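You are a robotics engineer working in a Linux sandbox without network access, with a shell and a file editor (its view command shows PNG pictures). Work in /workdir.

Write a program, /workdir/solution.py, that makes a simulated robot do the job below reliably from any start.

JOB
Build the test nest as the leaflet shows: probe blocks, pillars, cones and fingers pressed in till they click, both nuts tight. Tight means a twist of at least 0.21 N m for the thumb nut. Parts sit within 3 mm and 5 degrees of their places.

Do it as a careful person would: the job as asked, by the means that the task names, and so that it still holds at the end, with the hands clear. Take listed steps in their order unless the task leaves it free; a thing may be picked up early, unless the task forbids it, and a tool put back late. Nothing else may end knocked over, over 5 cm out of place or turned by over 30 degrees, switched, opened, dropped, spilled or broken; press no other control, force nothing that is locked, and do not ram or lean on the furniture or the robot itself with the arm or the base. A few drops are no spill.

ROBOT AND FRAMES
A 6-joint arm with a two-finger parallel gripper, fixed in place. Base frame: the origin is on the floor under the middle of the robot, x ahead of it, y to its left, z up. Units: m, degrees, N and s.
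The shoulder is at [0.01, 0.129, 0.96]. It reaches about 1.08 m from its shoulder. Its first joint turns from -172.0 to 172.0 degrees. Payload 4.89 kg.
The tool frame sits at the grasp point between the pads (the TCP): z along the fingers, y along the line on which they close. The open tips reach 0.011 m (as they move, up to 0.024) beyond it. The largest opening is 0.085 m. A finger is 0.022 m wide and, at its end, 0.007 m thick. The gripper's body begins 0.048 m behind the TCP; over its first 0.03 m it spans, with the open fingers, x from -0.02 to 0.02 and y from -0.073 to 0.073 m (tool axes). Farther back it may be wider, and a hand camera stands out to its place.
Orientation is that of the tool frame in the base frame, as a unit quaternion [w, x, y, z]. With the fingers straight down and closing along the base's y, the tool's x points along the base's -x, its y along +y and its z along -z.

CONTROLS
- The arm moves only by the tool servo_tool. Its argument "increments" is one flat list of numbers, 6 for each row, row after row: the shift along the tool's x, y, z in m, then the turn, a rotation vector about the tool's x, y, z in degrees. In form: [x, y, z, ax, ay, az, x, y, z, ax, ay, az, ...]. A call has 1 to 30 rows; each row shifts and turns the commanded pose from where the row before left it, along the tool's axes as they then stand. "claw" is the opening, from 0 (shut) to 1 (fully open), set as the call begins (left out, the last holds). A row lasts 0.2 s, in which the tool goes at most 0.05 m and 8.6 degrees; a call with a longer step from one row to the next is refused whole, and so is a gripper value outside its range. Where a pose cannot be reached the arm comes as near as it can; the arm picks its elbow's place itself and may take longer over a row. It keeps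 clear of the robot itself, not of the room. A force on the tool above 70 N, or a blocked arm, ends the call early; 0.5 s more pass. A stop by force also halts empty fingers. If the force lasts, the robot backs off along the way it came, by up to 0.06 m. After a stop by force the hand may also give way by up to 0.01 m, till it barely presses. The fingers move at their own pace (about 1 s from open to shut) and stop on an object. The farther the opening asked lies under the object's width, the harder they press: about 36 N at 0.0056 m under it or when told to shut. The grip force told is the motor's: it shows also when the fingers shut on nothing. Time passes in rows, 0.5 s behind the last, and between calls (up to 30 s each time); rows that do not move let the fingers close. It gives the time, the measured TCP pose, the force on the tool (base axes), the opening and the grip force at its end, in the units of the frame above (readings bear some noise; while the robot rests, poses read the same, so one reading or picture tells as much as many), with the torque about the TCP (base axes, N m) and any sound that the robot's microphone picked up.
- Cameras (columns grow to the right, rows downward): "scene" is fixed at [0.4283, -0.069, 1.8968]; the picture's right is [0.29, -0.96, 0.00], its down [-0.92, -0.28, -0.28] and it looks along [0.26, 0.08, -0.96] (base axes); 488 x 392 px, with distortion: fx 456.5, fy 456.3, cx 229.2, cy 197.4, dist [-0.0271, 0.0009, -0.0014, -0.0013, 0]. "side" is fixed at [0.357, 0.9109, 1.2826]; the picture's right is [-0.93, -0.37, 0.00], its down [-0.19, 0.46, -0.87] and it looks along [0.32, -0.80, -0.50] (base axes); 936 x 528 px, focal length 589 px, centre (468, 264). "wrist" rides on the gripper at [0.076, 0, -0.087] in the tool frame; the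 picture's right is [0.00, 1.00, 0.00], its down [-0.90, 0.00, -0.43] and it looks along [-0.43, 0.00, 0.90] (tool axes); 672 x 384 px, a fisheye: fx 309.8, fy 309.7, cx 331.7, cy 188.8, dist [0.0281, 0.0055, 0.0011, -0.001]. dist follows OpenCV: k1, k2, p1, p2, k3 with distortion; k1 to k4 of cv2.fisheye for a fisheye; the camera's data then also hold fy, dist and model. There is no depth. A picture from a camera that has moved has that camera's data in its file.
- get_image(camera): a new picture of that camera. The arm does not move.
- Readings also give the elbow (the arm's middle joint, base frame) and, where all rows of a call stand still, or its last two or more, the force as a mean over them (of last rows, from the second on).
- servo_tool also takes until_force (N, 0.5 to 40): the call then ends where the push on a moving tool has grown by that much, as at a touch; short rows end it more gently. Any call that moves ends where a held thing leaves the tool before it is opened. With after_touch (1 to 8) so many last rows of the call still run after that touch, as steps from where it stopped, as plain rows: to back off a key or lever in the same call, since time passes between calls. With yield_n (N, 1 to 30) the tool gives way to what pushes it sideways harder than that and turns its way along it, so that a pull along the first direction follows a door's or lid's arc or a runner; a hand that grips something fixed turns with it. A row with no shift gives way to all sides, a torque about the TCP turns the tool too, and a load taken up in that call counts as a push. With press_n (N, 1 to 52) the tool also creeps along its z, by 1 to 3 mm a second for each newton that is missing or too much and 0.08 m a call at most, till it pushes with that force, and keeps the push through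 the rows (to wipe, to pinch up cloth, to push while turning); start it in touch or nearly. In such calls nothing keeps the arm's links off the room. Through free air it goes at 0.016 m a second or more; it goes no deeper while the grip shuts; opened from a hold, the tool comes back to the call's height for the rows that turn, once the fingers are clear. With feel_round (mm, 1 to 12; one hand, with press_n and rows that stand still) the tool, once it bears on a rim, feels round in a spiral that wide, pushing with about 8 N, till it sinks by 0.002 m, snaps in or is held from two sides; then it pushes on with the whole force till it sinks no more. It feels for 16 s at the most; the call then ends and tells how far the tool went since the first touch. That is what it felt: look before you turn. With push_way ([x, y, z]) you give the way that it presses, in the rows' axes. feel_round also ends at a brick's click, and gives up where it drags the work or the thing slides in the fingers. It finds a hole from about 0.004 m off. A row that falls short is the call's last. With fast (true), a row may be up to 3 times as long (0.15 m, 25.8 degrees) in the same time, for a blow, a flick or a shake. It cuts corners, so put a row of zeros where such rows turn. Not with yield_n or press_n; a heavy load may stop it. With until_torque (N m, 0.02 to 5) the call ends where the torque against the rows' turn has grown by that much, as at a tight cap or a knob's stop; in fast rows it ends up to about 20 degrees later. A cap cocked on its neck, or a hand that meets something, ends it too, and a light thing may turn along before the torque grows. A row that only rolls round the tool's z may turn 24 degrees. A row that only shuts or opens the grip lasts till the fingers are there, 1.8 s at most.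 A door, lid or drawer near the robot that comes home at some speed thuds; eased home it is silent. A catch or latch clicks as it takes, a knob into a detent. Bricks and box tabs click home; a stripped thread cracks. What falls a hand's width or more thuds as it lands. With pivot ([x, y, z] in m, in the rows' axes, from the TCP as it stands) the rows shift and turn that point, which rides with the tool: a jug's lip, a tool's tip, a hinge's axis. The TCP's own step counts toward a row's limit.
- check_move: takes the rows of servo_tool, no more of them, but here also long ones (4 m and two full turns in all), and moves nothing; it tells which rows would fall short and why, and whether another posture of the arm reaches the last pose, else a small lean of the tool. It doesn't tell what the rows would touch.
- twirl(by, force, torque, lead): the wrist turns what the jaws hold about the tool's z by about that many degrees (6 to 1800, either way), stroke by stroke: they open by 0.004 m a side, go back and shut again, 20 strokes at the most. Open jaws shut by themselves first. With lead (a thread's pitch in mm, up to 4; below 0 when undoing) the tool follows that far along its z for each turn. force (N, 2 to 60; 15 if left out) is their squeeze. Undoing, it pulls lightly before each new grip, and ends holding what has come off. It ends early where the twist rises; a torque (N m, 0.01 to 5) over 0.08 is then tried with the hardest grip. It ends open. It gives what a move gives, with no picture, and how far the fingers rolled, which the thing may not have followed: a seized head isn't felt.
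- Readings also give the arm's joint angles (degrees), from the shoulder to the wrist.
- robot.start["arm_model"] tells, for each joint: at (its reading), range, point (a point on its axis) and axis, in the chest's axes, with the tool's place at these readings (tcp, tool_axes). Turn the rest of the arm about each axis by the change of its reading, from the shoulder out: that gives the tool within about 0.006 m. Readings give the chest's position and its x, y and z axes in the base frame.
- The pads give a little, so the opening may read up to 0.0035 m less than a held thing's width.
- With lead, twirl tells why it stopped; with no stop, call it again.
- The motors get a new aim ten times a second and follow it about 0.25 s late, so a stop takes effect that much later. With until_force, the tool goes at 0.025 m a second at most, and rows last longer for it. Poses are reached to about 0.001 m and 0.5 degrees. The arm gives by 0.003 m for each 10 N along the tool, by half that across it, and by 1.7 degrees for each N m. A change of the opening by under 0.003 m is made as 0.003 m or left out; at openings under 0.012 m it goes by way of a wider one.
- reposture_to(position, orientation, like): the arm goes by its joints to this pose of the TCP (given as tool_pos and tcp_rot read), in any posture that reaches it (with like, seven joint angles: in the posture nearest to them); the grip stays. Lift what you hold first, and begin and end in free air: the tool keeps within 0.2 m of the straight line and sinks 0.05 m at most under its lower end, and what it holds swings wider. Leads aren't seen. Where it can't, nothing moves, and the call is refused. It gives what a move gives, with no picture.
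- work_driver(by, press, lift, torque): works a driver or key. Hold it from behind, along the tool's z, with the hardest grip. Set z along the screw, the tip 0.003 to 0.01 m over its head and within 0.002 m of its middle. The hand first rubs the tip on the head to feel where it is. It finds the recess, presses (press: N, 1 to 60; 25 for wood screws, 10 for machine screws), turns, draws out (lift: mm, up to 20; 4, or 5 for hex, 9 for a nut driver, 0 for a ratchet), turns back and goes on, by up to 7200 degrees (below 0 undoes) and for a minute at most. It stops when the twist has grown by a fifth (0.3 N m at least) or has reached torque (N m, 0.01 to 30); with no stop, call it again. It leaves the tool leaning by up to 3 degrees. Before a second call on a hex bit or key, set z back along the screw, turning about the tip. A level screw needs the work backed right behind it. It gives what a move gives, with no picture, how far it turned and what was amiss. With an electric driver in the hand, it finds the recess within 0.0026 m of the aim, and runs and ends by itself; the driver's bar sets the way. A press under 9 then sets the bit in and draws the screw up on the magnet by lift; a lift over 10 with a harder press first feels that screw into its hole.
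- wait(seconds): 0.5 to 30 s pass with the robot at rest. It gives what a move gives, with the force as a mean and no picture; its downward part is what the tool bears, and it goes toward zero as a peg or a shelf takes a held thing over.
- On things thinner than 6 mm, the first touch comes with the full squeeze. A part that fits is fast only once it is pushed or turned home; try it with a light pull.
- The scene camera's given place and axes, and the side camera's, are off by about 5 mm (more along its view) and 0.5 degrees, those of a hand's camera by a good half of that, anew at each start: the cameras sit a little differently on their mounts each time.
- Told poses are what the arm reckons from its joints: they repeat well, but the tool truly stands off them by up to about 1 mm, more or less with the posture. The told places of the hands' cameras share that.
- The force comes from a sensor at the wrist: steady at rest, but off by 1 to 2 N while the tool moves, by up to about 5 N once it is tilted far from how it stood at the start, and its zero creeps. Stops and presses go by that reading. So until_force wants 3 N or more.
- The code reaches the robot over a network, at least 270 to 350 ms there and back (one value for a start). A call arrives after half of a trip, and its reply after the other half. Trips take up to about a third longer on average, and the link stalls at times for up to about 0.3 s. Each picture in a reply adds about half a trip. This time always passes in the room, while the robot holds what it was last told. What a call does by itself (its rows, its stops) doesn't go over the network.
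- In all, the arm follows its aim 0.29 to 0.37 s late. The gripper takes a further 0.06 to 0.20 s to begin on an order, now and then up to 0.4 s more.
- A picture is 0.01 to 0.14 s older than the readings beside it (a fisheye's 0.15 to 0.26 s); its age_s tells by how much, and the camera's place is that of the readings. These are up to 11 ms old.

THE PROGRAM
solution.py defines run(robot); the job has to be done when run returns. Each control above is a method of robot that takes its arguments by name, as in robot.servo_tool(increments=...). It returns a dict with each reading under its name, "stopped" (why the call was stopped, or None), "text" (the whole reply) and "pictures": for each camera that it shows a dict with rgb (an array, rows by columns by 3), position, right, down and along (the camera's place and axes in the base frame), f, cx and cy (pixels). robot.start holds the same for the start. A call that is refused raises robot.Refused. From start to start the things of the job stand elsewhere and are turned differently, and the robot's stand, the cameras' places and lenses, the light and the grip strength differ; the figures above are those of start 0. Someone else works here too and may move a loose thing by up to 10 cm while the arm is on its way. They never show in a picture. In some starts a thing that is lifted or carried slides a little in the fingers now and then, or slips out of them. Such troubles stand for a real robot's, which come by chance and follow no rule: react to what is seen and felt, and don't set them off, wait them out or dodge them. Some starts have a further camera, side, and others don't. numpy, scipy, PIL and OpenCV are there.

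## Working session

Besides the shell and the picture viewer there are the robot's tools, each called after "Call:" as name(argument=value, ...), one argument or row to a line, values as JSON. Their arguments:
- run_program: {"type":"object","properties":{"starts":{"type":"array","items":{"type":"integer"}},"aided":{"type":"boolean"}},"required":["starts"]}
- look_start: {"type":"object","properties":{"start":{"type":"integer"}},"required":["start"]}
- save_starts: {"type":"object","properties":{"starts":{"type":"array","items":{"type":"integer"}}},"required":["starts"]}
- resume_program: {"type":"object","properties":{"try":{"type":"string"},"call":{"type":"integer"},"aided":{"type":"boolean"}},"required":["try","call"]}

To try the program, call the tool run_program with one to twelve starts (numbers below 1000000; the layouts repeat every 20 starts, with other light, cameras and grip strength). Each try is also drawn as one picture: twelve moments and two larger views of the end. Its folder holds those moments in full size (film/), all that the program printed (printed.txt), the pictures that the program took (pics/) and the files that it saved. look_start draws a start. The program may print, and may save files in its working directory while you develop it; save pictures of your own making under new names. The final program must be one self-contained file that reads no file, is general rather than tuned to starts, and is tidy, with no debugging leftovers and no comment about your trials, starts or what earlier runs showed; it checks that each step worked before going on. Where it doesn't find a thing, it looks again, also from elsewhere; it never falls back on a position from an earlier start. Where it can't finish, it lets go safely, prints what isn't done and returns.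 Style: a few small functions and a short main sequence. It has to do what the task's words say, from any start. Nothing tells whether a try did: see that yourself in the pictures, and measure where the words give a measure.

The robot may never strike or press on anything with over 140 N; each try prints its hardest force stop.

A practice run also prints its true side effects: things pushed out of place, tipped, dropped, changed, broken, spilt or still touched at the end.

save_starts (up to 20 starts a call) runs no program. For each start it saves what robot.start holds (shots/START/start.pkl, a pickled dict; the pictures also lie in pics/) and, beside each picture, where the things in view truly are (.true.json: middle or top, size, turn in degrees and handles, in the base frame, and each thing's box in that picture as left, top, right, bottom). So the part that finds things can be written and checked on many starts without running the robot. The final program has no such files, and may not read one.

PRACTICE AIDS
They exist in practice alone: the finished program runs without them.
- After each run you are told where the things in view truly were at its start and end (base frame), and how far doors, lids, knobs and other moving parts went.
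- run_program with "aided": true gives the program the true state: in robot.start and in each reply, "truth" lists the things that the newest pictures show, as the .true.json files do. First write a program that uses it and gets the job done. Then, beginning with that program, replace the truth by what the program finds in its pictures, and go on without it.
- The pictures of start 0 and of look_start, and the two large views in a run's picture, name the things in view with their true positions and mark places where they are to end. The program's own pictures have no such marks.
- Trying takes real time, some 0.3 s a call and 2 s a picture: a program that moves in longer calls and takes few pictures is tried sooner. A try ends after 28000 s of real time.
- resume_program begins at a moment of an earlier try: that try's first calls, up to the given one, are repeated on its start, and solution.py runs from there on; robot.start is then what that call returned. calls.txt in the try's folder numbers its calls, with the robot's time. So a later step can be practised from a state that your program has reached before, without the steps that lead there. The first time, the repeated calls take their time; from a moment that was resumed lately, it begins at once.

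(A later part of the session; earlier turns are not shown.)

Call:
run_program(
  starts=[0],
  aided=true,
)

```text
start 0: the program ran to its end; ended at 39 s after 23 calls; force stops 0; side effects: none; picture: runs/002_start0/film.png
truly, at the start (base frame, m): nest base middle [0.768, 0.058, 0.8], turned 87.0 degrees; carrier plate middle [0.613, -0.346, 0.765], turned -123.0 degrees; reference board middle [0.833, -0.15, 0.764], turned -92.0 degrees; spacer sleeve middle [0.889, -0.442, 0.76], turned -172.0 degrees; spacer sleeve middle [0.928, -0.258, 0.76], turned -155.0 degrees; press bar middle [0.636, 0.062, 0.762], turned -90.0 degrees; red probe block middle [0.55, 0.274, 0.75], turned -127.0 degrees; blue probe block middle [0.525, 0.399, 0.749], turned -163.0 degrees; yellow probe block middle [0.878, 0.246, 0.752], turned 115.0 degrees; support pillar middle [0.56, 0.335, 0.747], turned 92.0 degrees; support pillar middle [0.73, 0.482, 0.747], turned 169.0 degrees; support pillar middle [0.693, 0.483, 0.747], turned -25.0 degrees; support pillar middle [0.528, 0.218, 0.747], turned -149.0 degrees; guide cone middle [0.643, 0.511, 0.746], turned -155.0 degrees; guide cone middle [0.589, 0.507, 0.746], turned -166.0 degrees; guide cone middle [0.555, 0.144, 0.746], turned -72.0 degrees
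truly, at the end (base frame, m): nest base middle [0.768, 0.058, 0.8], turned 87.0 degrees; carrier plate middle [0.613, -0.346, 0.765], turned -123.0 degrees; reference board middle [0.833, -0.15, 0.764], turned -92.0 degrees; spacer sleeve middle [0.889, -0.442, 0.76], turned -172.0 degrees; spacer sleeve middle [0.928, -0.258, 0.76], turned -155.0 degrees; press bar middle [0.636, 0.062, 0.762], turned -90.0 degrees; red probe block middle [0.55, 0.274, 0.75], turned -127.0 degrees; blue probe block middle [0.525, 0.399, 0.749], turned -163.0 degrees; yellow probe block middle [0.878, 0.246, 0.752], turned 115.0 degrees; support pillar middle [0.56, 0.335, 0.747], turned 92.0 degrees; support pillar middle [0.73, 0.482, 0.747], turned 169.0 degrees; support pillar middle [0.693, 0.483, 0.747], turned -25.0 degrees; support pillar middle [0.528, 0.218, 0.747], turned -149.0 degrees; guide cone middle [0.643, 0.511, 0.746], turned -155.0 degrees; guide cone middle [0.589, 0.507, 0.746], turned -166.0 degrees; guide cone middle [0.555, 0.144, 0.746], turned -72.0 degrees
3, 89.8, 0.1]
1.9186632633209229 dict_keys(['stopped', 'text', 'taken', 'truth', 'pictures'])
go [ 0.95720263 -0.02        1.00557924] err [-0.2  1.5 -0.3] [-0.36 -0.3  -0.05] None 10.8 [] 1.67 [-10.6, 48.9, 0.0, 46.9, 115.3, 86.8, -10.1]
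1.3689677715301514 dict_keys(['stopped', 'text', 'taken', 'truth', 'pictures'])
go [0.90664343 0.14       0.93065063] err [-0.1 -0.1 -0.1] [-0.03  0.17 -0.23] None 13.2 [] 0.96 [0.4, 47.1, 0.0, 59.3, 121.7, 90.2, 0.7]
1.5539135932922363 dict_keys(['stopped', 'text', 'taken', 'truth', 'pictures'])
go [ 0.90664343 -0.02        0.93065063] err [ 0.5 -0.4 -0.3] [0.04 0.17 0.34] None 16.3 [] 1.37 [-11.4, 45.4, 0.0, 62.4, 122.7, 86.9, -11.3]
1.4315071105957031 dict_keys(['stopped', 'text', 'taken', 'truth', 'pictures'])
go [0.79792783 0.058      0.91906512] err [0.1 0.  0.3] [ 0.11 -0.07  0.02] None 19.6 [] 1.66 [-5.2, 55.5, 0.0, 37.5, 67.9, 92.1, -4.8]
1.7534608840942383 dict_keys(['stopped', 'text', 'taken', 'truth', 'pictures'])
go [ 0.86349399 -0.15        0.84905659] err [-11.2  26.9   8. ] [0.22 0.04 0.05] None 23.1 [] 1.75 [-16.4, 78.1, 0.0, 1.5, 55.6, 96.7, -15.0]
1.5077688694000244 dict_keys(['stopped', 'text', 'taken', 'truth', 'pictures'])
go [ 0.64308959 -0.346       0.89906268] err [ 0.8 -0.3  0.6] [ 0.02  0.4  -0.11] None 26.1 [] 1.52 [-36.9, 42.6, 0.0, 64.9, 87.5, 104.4, -34.2]
1.7176427841186523 dict_keys(['stopped', 'text', 'taken', 'truth', 'pictures'])
go [0.72968519 0.35       0.94906877] err [-1.3 -0.2 -2.6] [-0.14  0.18  0.09] None 32.0 [] 3.26 [15.3, 56.0, 0.0, 32.6, 64.5, 83.7, 13.9]
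1.7634527683258057 dict_keys(['stopped', 'text', 'taken', 'truth', 'pictures'])
go [0.5486  0.3     0.82554] err [-1.1  0.   1.5] [ 0.11 -0.46 -0.11] None 35.4 [] 1.63 [18.0, 24.9, 0.0, 109.8, 134.3, 89.7, 18.0]
1.3466064929962158 dict_keys(['stopped', 'text', 'taken', 'truth', 'pictures'])
go [0.6586  0.5     0.82554] err [-1.   1.4 -1. ] [-0.11  0.   -0.11] None 38.2 [] 1.54 [30.1, 48.5, 0.0, 68.1, 116.5, 90.1, 30.2]
1.724825382232666 dict_keys(['stopped', 'text', 'taken', 'truth', 'pictures'])
t: 38.2
tool_pos: [0.6576, 0.5014, 0.8245]
tcp_rot: [0.0, 0.001, 1.0, -0.001]
wrist_force: [-0.2, -0.5, -1.0]
ft_torque: [0.08, -0.02, -0.01]
opening: 0.0852
grip_force: 0.0
joint angles: [30.1, 48.5, 0.0, 68.1, 116.5, 90.1, 30.2]
elbow: [0.332, 0.1661, 1.242]
joints allow a turn about the tool's z of: [140.0, -200.0]
chest position: [-0.0001, -0.0, 0.96]
chest axes: [[1.0, 0.0001, 0.0001], [-0.0001, 1.0, 0.0], [-0.0001, 0.0, 1.0]]
```

```bash
cd /workdir; ls runs/002_start0 runs/002_start0/*/; head -c 1500 runs/002_start0/calls.txt; cd runs/002_start0/pics; python3 - <<'E'
import cv2,glob,numpy as np
fs=sorted(glob.glob('*wrist.png')); print(fs)
ims=[cv2.imread(f) for f in fs]
ims=ims[-11:]
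up=lambda im:cv2.resize(im,None,fx=1.5,fy=1.5,interpolation=cv2.INTER_CUBIC)
cv2.imwrite('/workdir/v/a.png',np.vstack([np.hstack([up(ims[1][::-1,::-1]),up(ims[2][::-1,::-1])]),np.hstack([up(ims[3][::-1,::-1]),up(ims[4][::-1,::-1])])]))
cv2.imwrite('/workdir/v/b.png',np.vstack([np.hstack([up(ims[5]),up(ims[6])]),np.hstack([up(ims[7]),up(ims[8])]),np.hstack([up(ims[9]),up(ims[10])])]))
E
```

```text
runs/002_start0:
calls.txt
film
film.png
pics
printed.txt
solution.py

runs/002_start0/film/:
00_0s.png
01_8s.png
02_8s.png
03_13s.png
04_20s.png
05_20s.png
06_26s.png
07_26s.png
08_32s.png
09_38s.png
10_38s.png
11_39s.png

runs/002_start0/pics/:
000_scene.json
000_scene.png
000_side.json
000_side.png
000_wrist.json
000_wrist.png
003_wrist.json
003_wrist.png
006_wrist.json
006_wrist.png
008_wrist.json
008_wrist.png
011_wrist.json
011_wrist.png
013_wrist.json
013_wrist.png
016_wrist.json
016_wrist.png
018_wrist.json
018_wrist.png
021_wrist.json
021_wrist.png
024_wrist.json
024_wrist.png
026_wrist.json
026_wrist.png
029_wrist.json
029_wrist.png
1 2.3 s servo_tool
2 4.7 s servo_tool
3 5.0 s get_image
4 7.7 s servo_tool
5 8.0 s get_image
6 10.8 s servo_tool
7 11.1 s get_image
8 13.2 s servo_tool
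9 13.6 s get_image
10 16.3 s servo_tool
11 16.6 s get_image
12 19.6 s servo_tool
13 20.0 s get_image
14 23.1 s servo_tool
15 23.4 s get_image
16 26.1 s servo_tool
17 26.5 s get_image
18 32.0 s servo_tool
19 32.3 s get_image
20 35.4 s servo_tool
21 35.8 s get_image
22 38.2 s servo_tool
23 38.5 s get_image
['000_wrist.png', '003_wrist.png', '006_wrist.png', '008_wrist.png', '011_wrist.png', '013_wrist.png', '016_wrist.png', '018_wrist.png', '021_wrist.png', '024_wrist.png', '026_wrist.png', '029_wrist.png']
```

View /workdir/v/a.png

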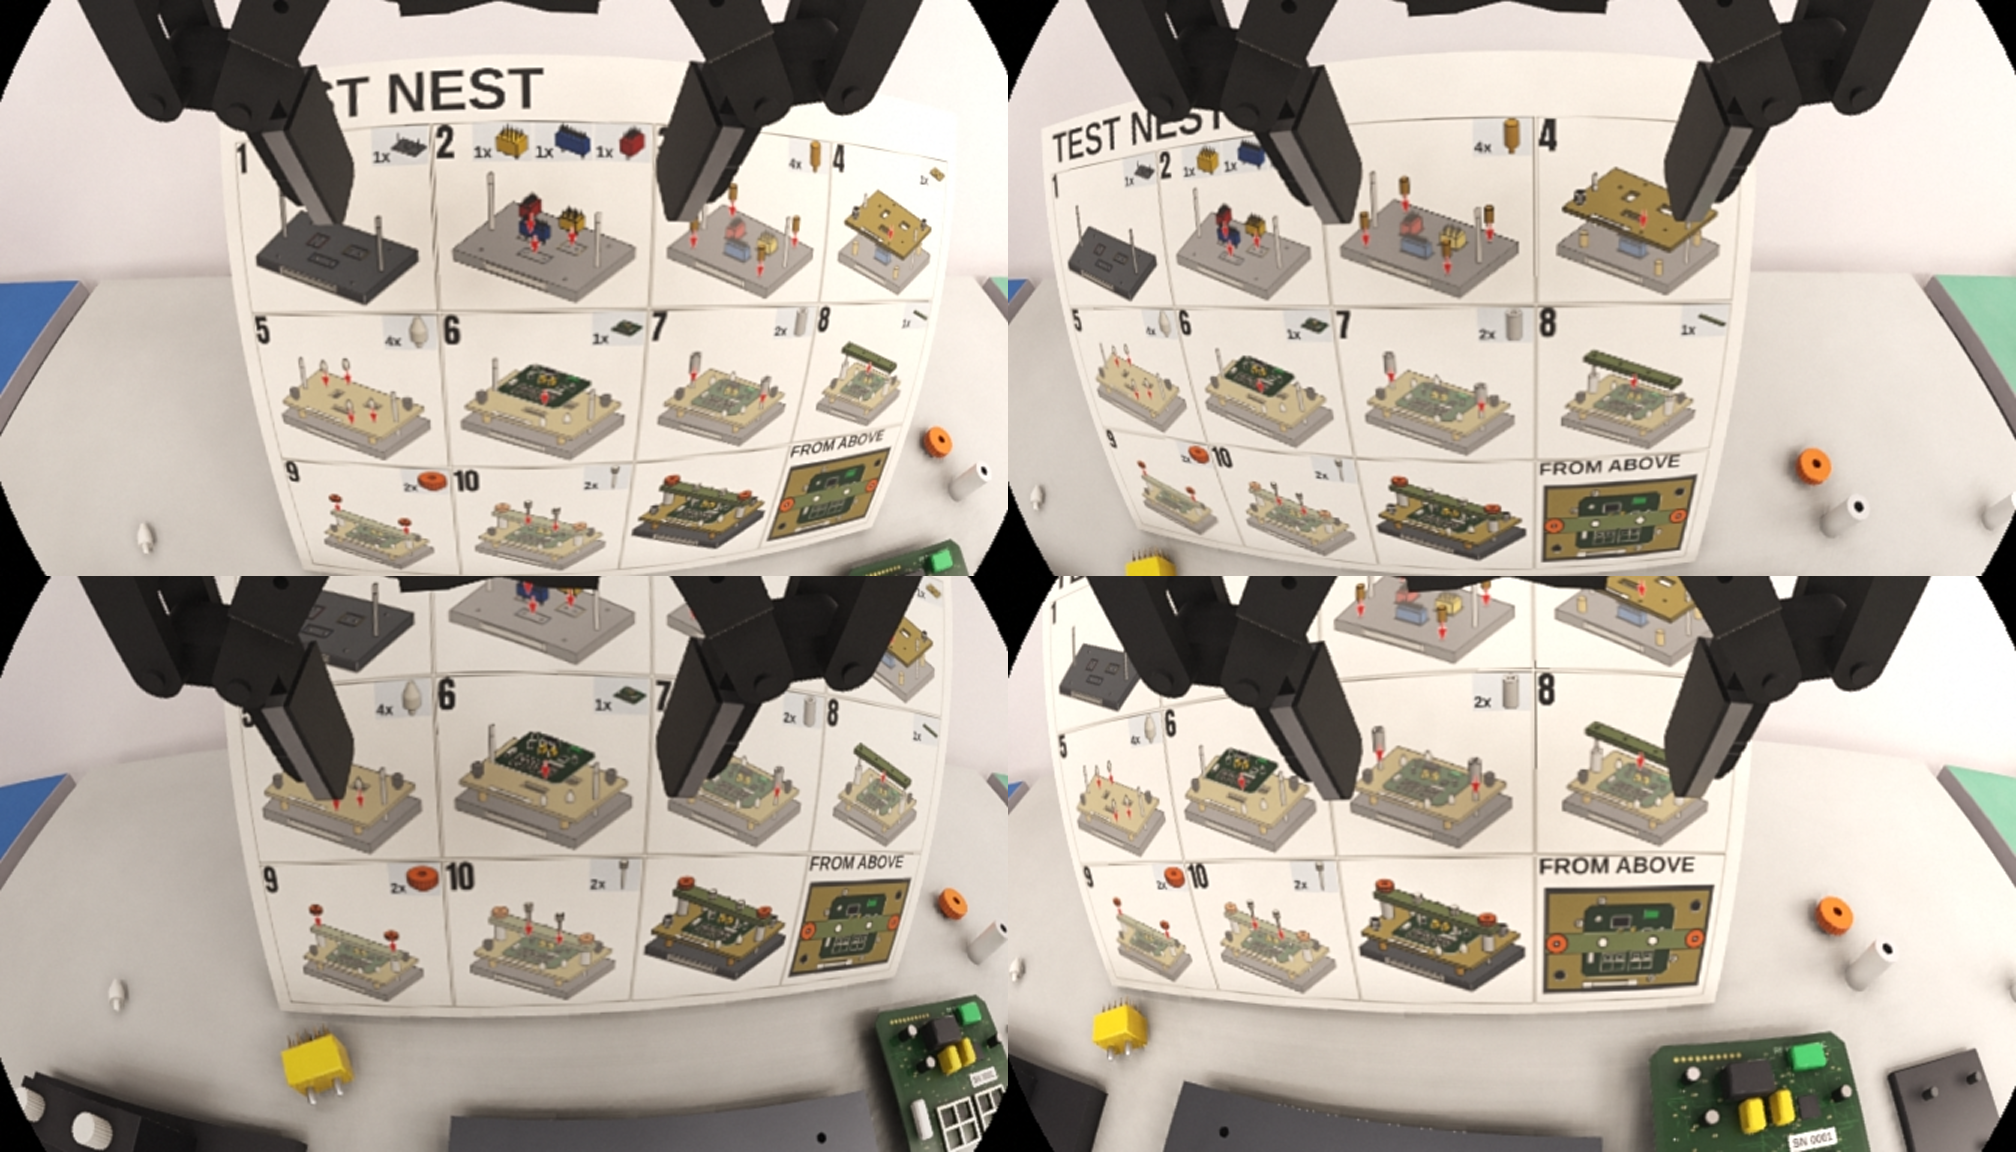

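View /workdir/v/b.png

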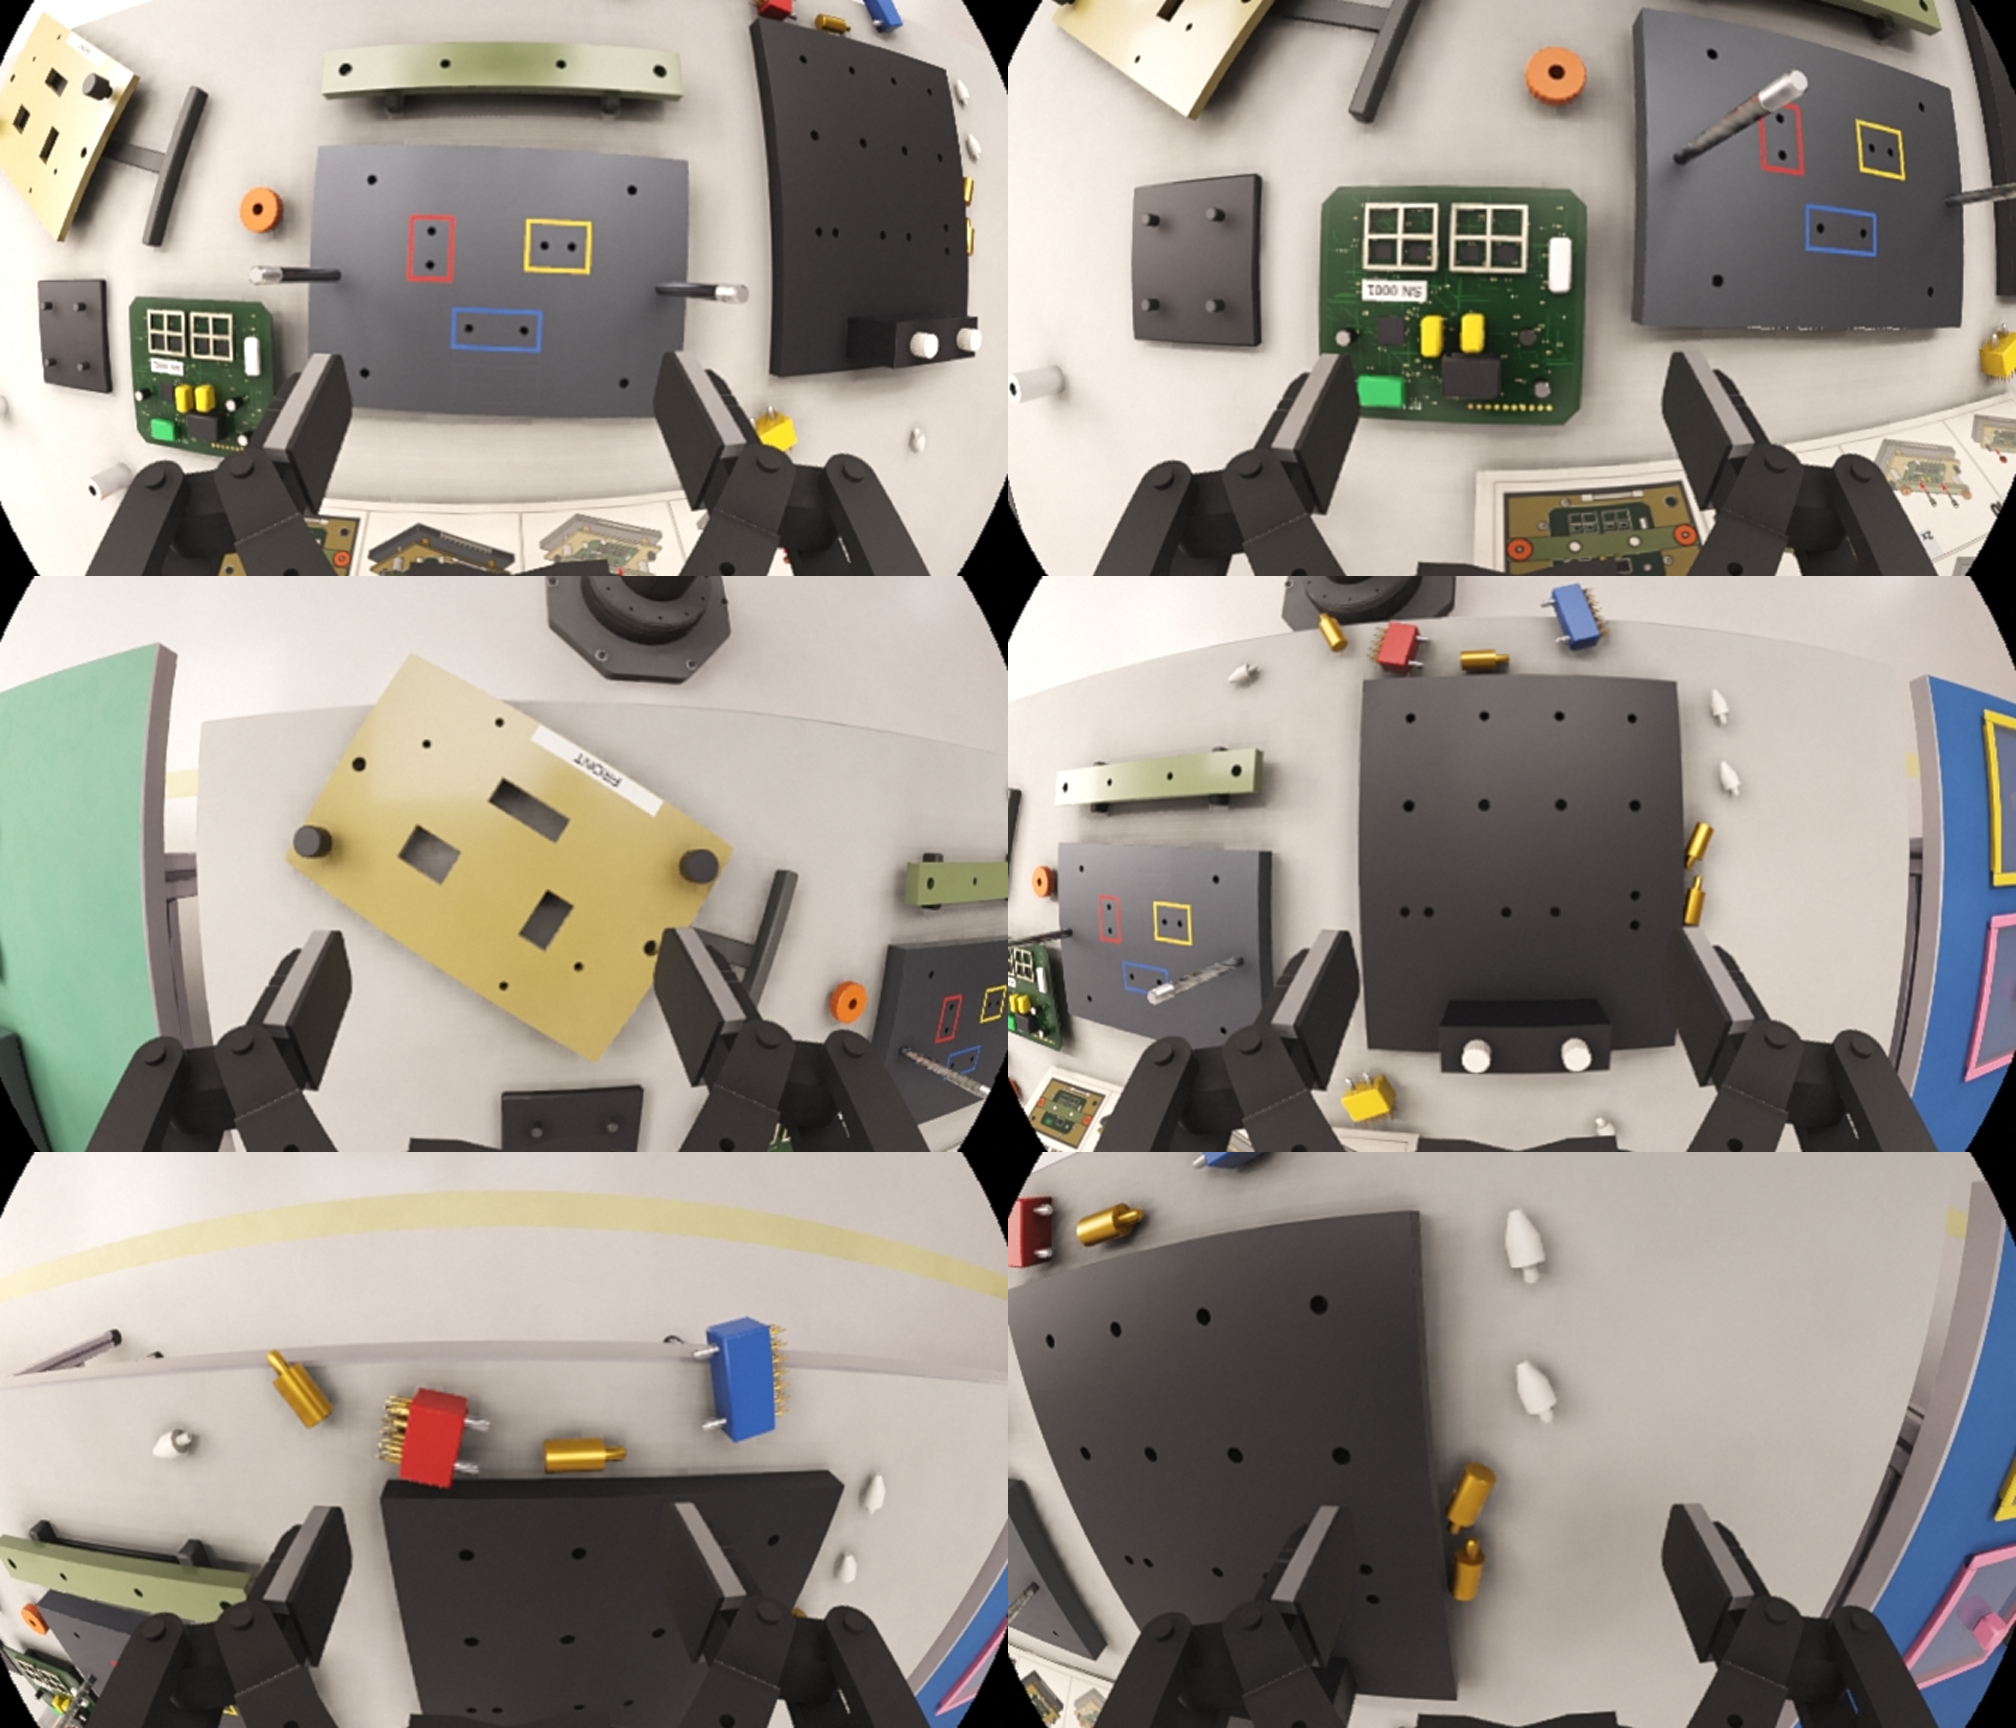

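```bash
cd /workdir; cat > cam.py <<'E'
import cv2, json, numpy as np
from scipy.spatial.transform import Rotation as Rot
def load(path):
    d=json.load(open(path.replace('.png','.json'))); d['rgb']=cv2.imread(path)[:,:,::-1].copy(); return d
def proj(c,P):
    P=np.asarray(P,float); R=np.array([c['right'],c['down'],c['along']])
    q=(P-np.array(c['position']))@R.T
    if c.get('model')=='fisheye':
        r=np.hypot(q[...,0],q[...,1])+1e-12; th=np.arctan2(r,q[...,2]); k=c['dist']; t2=th*th
        d=th*(1+t2*(k[0]+t2*(k[1]+t2*(k[2]+t2*k[3]))))/r
        x,y=q[...,0]*d,q[...,1]*d
    else:
        x,y=q[...,0]/q[...,2],q[...,1]/q[...,2]
        if 'dist' in c:
            k1,k2,p1,p2,k3=c['dist']; r2=x*x+y*y; s=1+r2*(k1+r2*(k2+r2*k3))
            x,y=x*s+2*p1*x*y+p2*(r2+2*x*x),y*s+p1*(r2+2*y*y)+2*p2*x*y
    return np.stack([c['f']*x+c['cx'],c.get('fy',c['f'])*y+c['cy']],-1)
def ortho(c,o,ex,ey,w,h,res,grid=0.01):
    u=(np.arange(int(w/res))+.5)*res-w/2; v=h/2-(np.arange(int(h/res))+.5)*res
    P=np.array(o)+u[None,:,None]*np.array(ex)+v[:,None,None]*np.array(ey)
    m=proj(c,P).astype(np.float32)
    im=cv2.remap(c['rgb'][:,:,::-1].copy(),m[...,0],m[...,1],cv2.INTER_CUBIC)
    if grid:
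        for k in range(-int(w/2/grid),int(w/2/grid)+1):
            for j in range(-int(h/2/grid),int(h/2/grid)+1):
                x=int((k*grid+w/2)/res); y=int((h/2-j*grid)/res)
                cv2.circle(im,(x,y),2 if (k%5==0 and j%5==0) else 1,(255,0,255) if (k or j) else (0,255,0),-1)
    return im
def yawax(a):
    a=np.radians(a); return np.array([np.cos(a),np.sin(a),0]),np.array([-np.sin(a),np.cos(a),0])
E
python3 - <<'E'
from cam import *
c=load('runs/002_start0/pics/016_wrist.png'); print({k:v for k,v in c.items() if k!='rgb'})
a=ortho(c,[0.768,0.058,0.76],*yawax(87),0.25,0.18,0.00025)
c=load('runs/002_start0/pics/021_wrist.png')
b=ortho(c,[0.613,-0.346,0.758],*yawax(-123),0.25,0.18,0.00025)
c=load('runs/002_start0/pics/018_wrist.png')
d=ortho(c,[0.833,-0.15,0.758],*yawax(-92),0.25,0.18,0.00025)
c=load('runs/002_start0/pics/013_wrist.png')
e=cv2.resize(c['rgb'][::-1,::-1,::-1][175:290,345:490],(1000,720),interpolation=cv2.INTER_CUBIC)
cv2.imwrite('v/a.png',np.vstack([np.hstack([a[:720,:1000],b[:720,:1000]]),np.hstack([d[:720,:1000],e[:a.shape[0],:a.shape[1]]])]))
E
```

```text
{'position': [0.7653, 0.057, 1.0305], 'right': [0.0014, 1.0, -0.001], 'down': [1.0, -0.0014, 0.0046], 'along': [0.0046, -0.001, -1.0], 'f': 309.8, 'cx': 331.7, 'cy': 188.8, 'fy': 309.7, 'dist': [0.0281, 0.0055, 0.0011, -0.001], 'model': 'fisheye', 'age_s': 0.207}
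```

View /workdir/v/a.png

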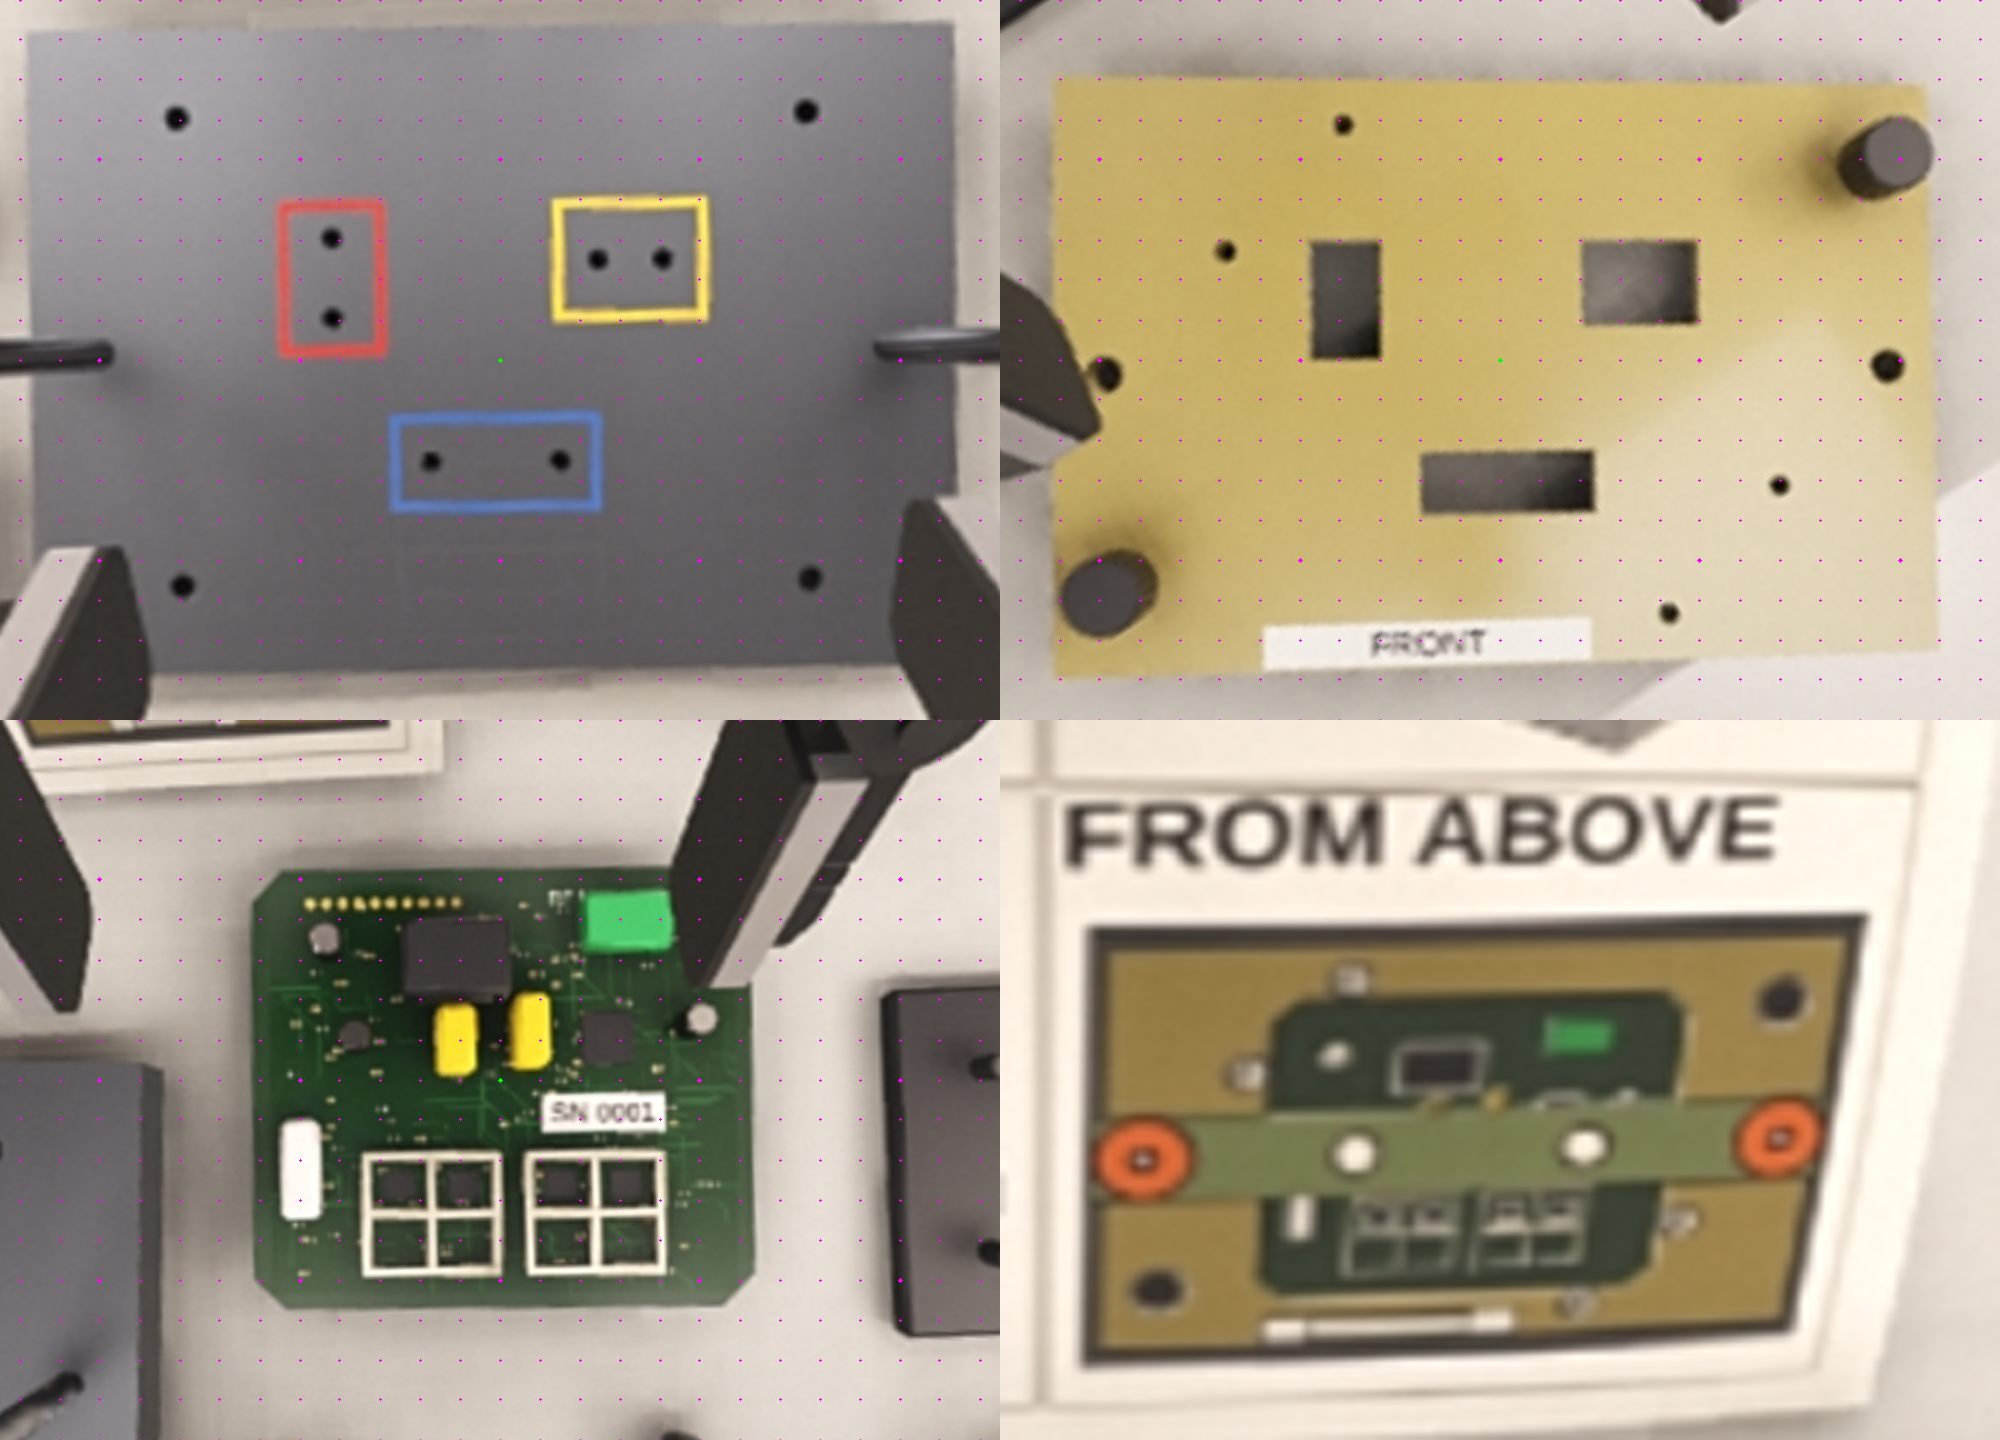

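```bash
cd /workdir; cat > lib0.py <<'E'
import numpy as np, time, pickle
from scipy.spatial.transform import Rotation as Rot

def qR(q): return Rot.from_quat([q[1],q[2],q[3],q[0]]).as_matrix()
def Rz(a): return Rot.from_euler('z',a,degrees=True).as_matrix()
def Ry(a): return Rot.from_euler('y',a,degrees=True).as_matrix()
def Rx(a): return Rot.from_euler('x',a,degrees=True).as_matrix()
DOWN=np.diag([-1.,1,-1])
np.set_printoptions(precision=4,suppress=True,linewidth=200)
LOG=[]
class A:
    def __init__(s,r):
        s.r=r; s.upd(r.start)
    def upd(s,o):
        s.o=o; s.p=np.array(o['tool_pos']); s.R=qR(o['tcp_rot']); return o
    def show(s,tag):
        o=s.o; print(tag,'t',o['t'],'p',s.p,'F',o['wrist_force'],'T',o['ft_torque'],'open',o['opening'],o['grip_force'],o['stopped'],[l for l in o['text'].split('\n') if not l.split(':')[0] in ('t','tool_pos','tcp_rot','wrist_force','ft_torque','opening','grip_force','joint angles','elbow','chest position','chest axes',"joints allow a turn about the tool's z of")])
    def rows(s,rows,**kw):
        return s.upd(s.r.servo_tool(increments=[float(x) for r in rows for x in r],**kw))
    def go(s,p,R,step=0.04,still=0,**kw):
        p=np.array(p,float)
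        rv=Rot.from_matrix(s.R.T@R).as_rotvec()
        n=int(max(1,np.ceil(np.linalg.norm(p-s.p)/step),np.ceil(np.degrees(np.linalg.norm(rv))/8)))
        rows=[];Rc=s.R.copy();d=(p-s.p)/n
        for i in range(n):
            rows.append(list(Rc.T@d)+list(np.degrees(rv/n))); Rc=Rc@Rot.from_rotvec(rv/n).as_matrix()
        rows+=[[0]*6]*still
        for i in range(0,len(rows),30):
            s.rows(rows[i:i+30],**kw)
        s.err(p,R)
    def err(s,p,R):
        s.show('go err %s %s'%(np.round((s.p-p)*1000,1),np.round(Rot.from_matrix(R.T@s.R).as_rotvec(degrees=True),2)))
    def look(s,target,dist,yaw,pitch,**kw):
        R=Rz(yaw)@Ry(pitch)@DOWN
        cam=np.array(target)-dist*(R@np.array([-0.43,0,0.903]))
        s.go(cam-R@np.array([0.076,0,-0.087]),R,still=2,**kw)
        s.snap()
    def snap(s,cam='wrist'):
        o=s.r.get_image(camera=cam); c=o['pictures'][cam]
        LOG.append(dict(cam=cam,pic=c,o={k:v for k,v in s.o.items() if k!='pictures'},truth=o.get('truth')))
        pickle.dump(LOG,open('log.pkl','wb'))
        return c
E
cat lib0.py > solution.py; cat >> solution.py <<'E'
def run(robot):
    a=A(robot)
    T={t['name']:t for t in robot.start['truth']}
    print(robot.start['truth'][:1])
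    p=np.array([0.6,0.1,1.0])
    a.go(p,DOWN)
    for i in range(3):
        a.rows([[0]*6]); a.err(p,DOWN)
    for i in range(3):
        a.go(p,DOWN)
    for d in (0.0003,0.0003,0.0003,-0.0003,-0.0003,-0.0003):
        a.rows([[d,0,0,0,0,0]]); a.err(p,DOWN)
    b=np.array(T['nest base']['centre']); b[2]=0.76
    for yaw,pitch,d in ((0,20,0.27),(90,15,0.27),(-90,15,0.27),(-150,0,0.27),(0,-10,0.27),(150,5,0.27)):
        if yaw==150: a.go(a.p+[0,0,.02],DOWN)
        a.look(b,d,yaw,pitch)
    a.go(a.p+[0,0,.05],DOWN)
    for n,z in (('carrier plate',0.764),('reference board',0.758),('press bar',0.768)):
        b=np.array(T[n]['centre']); b[2]=z
        for yaw,pitch,d in ((0,20,0.23),(70,0,0.23),(-70,0,0.23)):
            a.look(b,d,yaw,pitch)
    a.go([0.6,0.1,1.0],DOWN)
    for yaw,pitch,d in ((0,20,0.27),(90,0,0.27),(-70,0,0.27)):
        a.look([0.62,0.42,0.752],d,yaw,pitch)
    c=robot.start['pictures']['side']
    al,rt,dn=[np.array(c[k]) for k in ('along','right','down')]
    P=np.array(c['position'])+0.42*al+0.06*dn
    print(P)
    R=np.array([np.cross(al,dn),al,dn]).T
    if np.dot(R[:,0],[-1,0,0])<0: R=R@Rz(180)
    a.go(P,R,still=2); a.snap('side'); a.snap()
    a.rows([[0]*6]*5,claw=0.0); a.show('shut'); a.snap('side'); a.snap()
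    a.go(P,R@Rz(90),still=2); a.snap('side')
    for cl in (0.25,0.5,1.0):
        a.rows([[0]*6]*5,claw=cl); a.show('claw'); a.snap('side'); a.snap()
E
```

```text
(no output)
```

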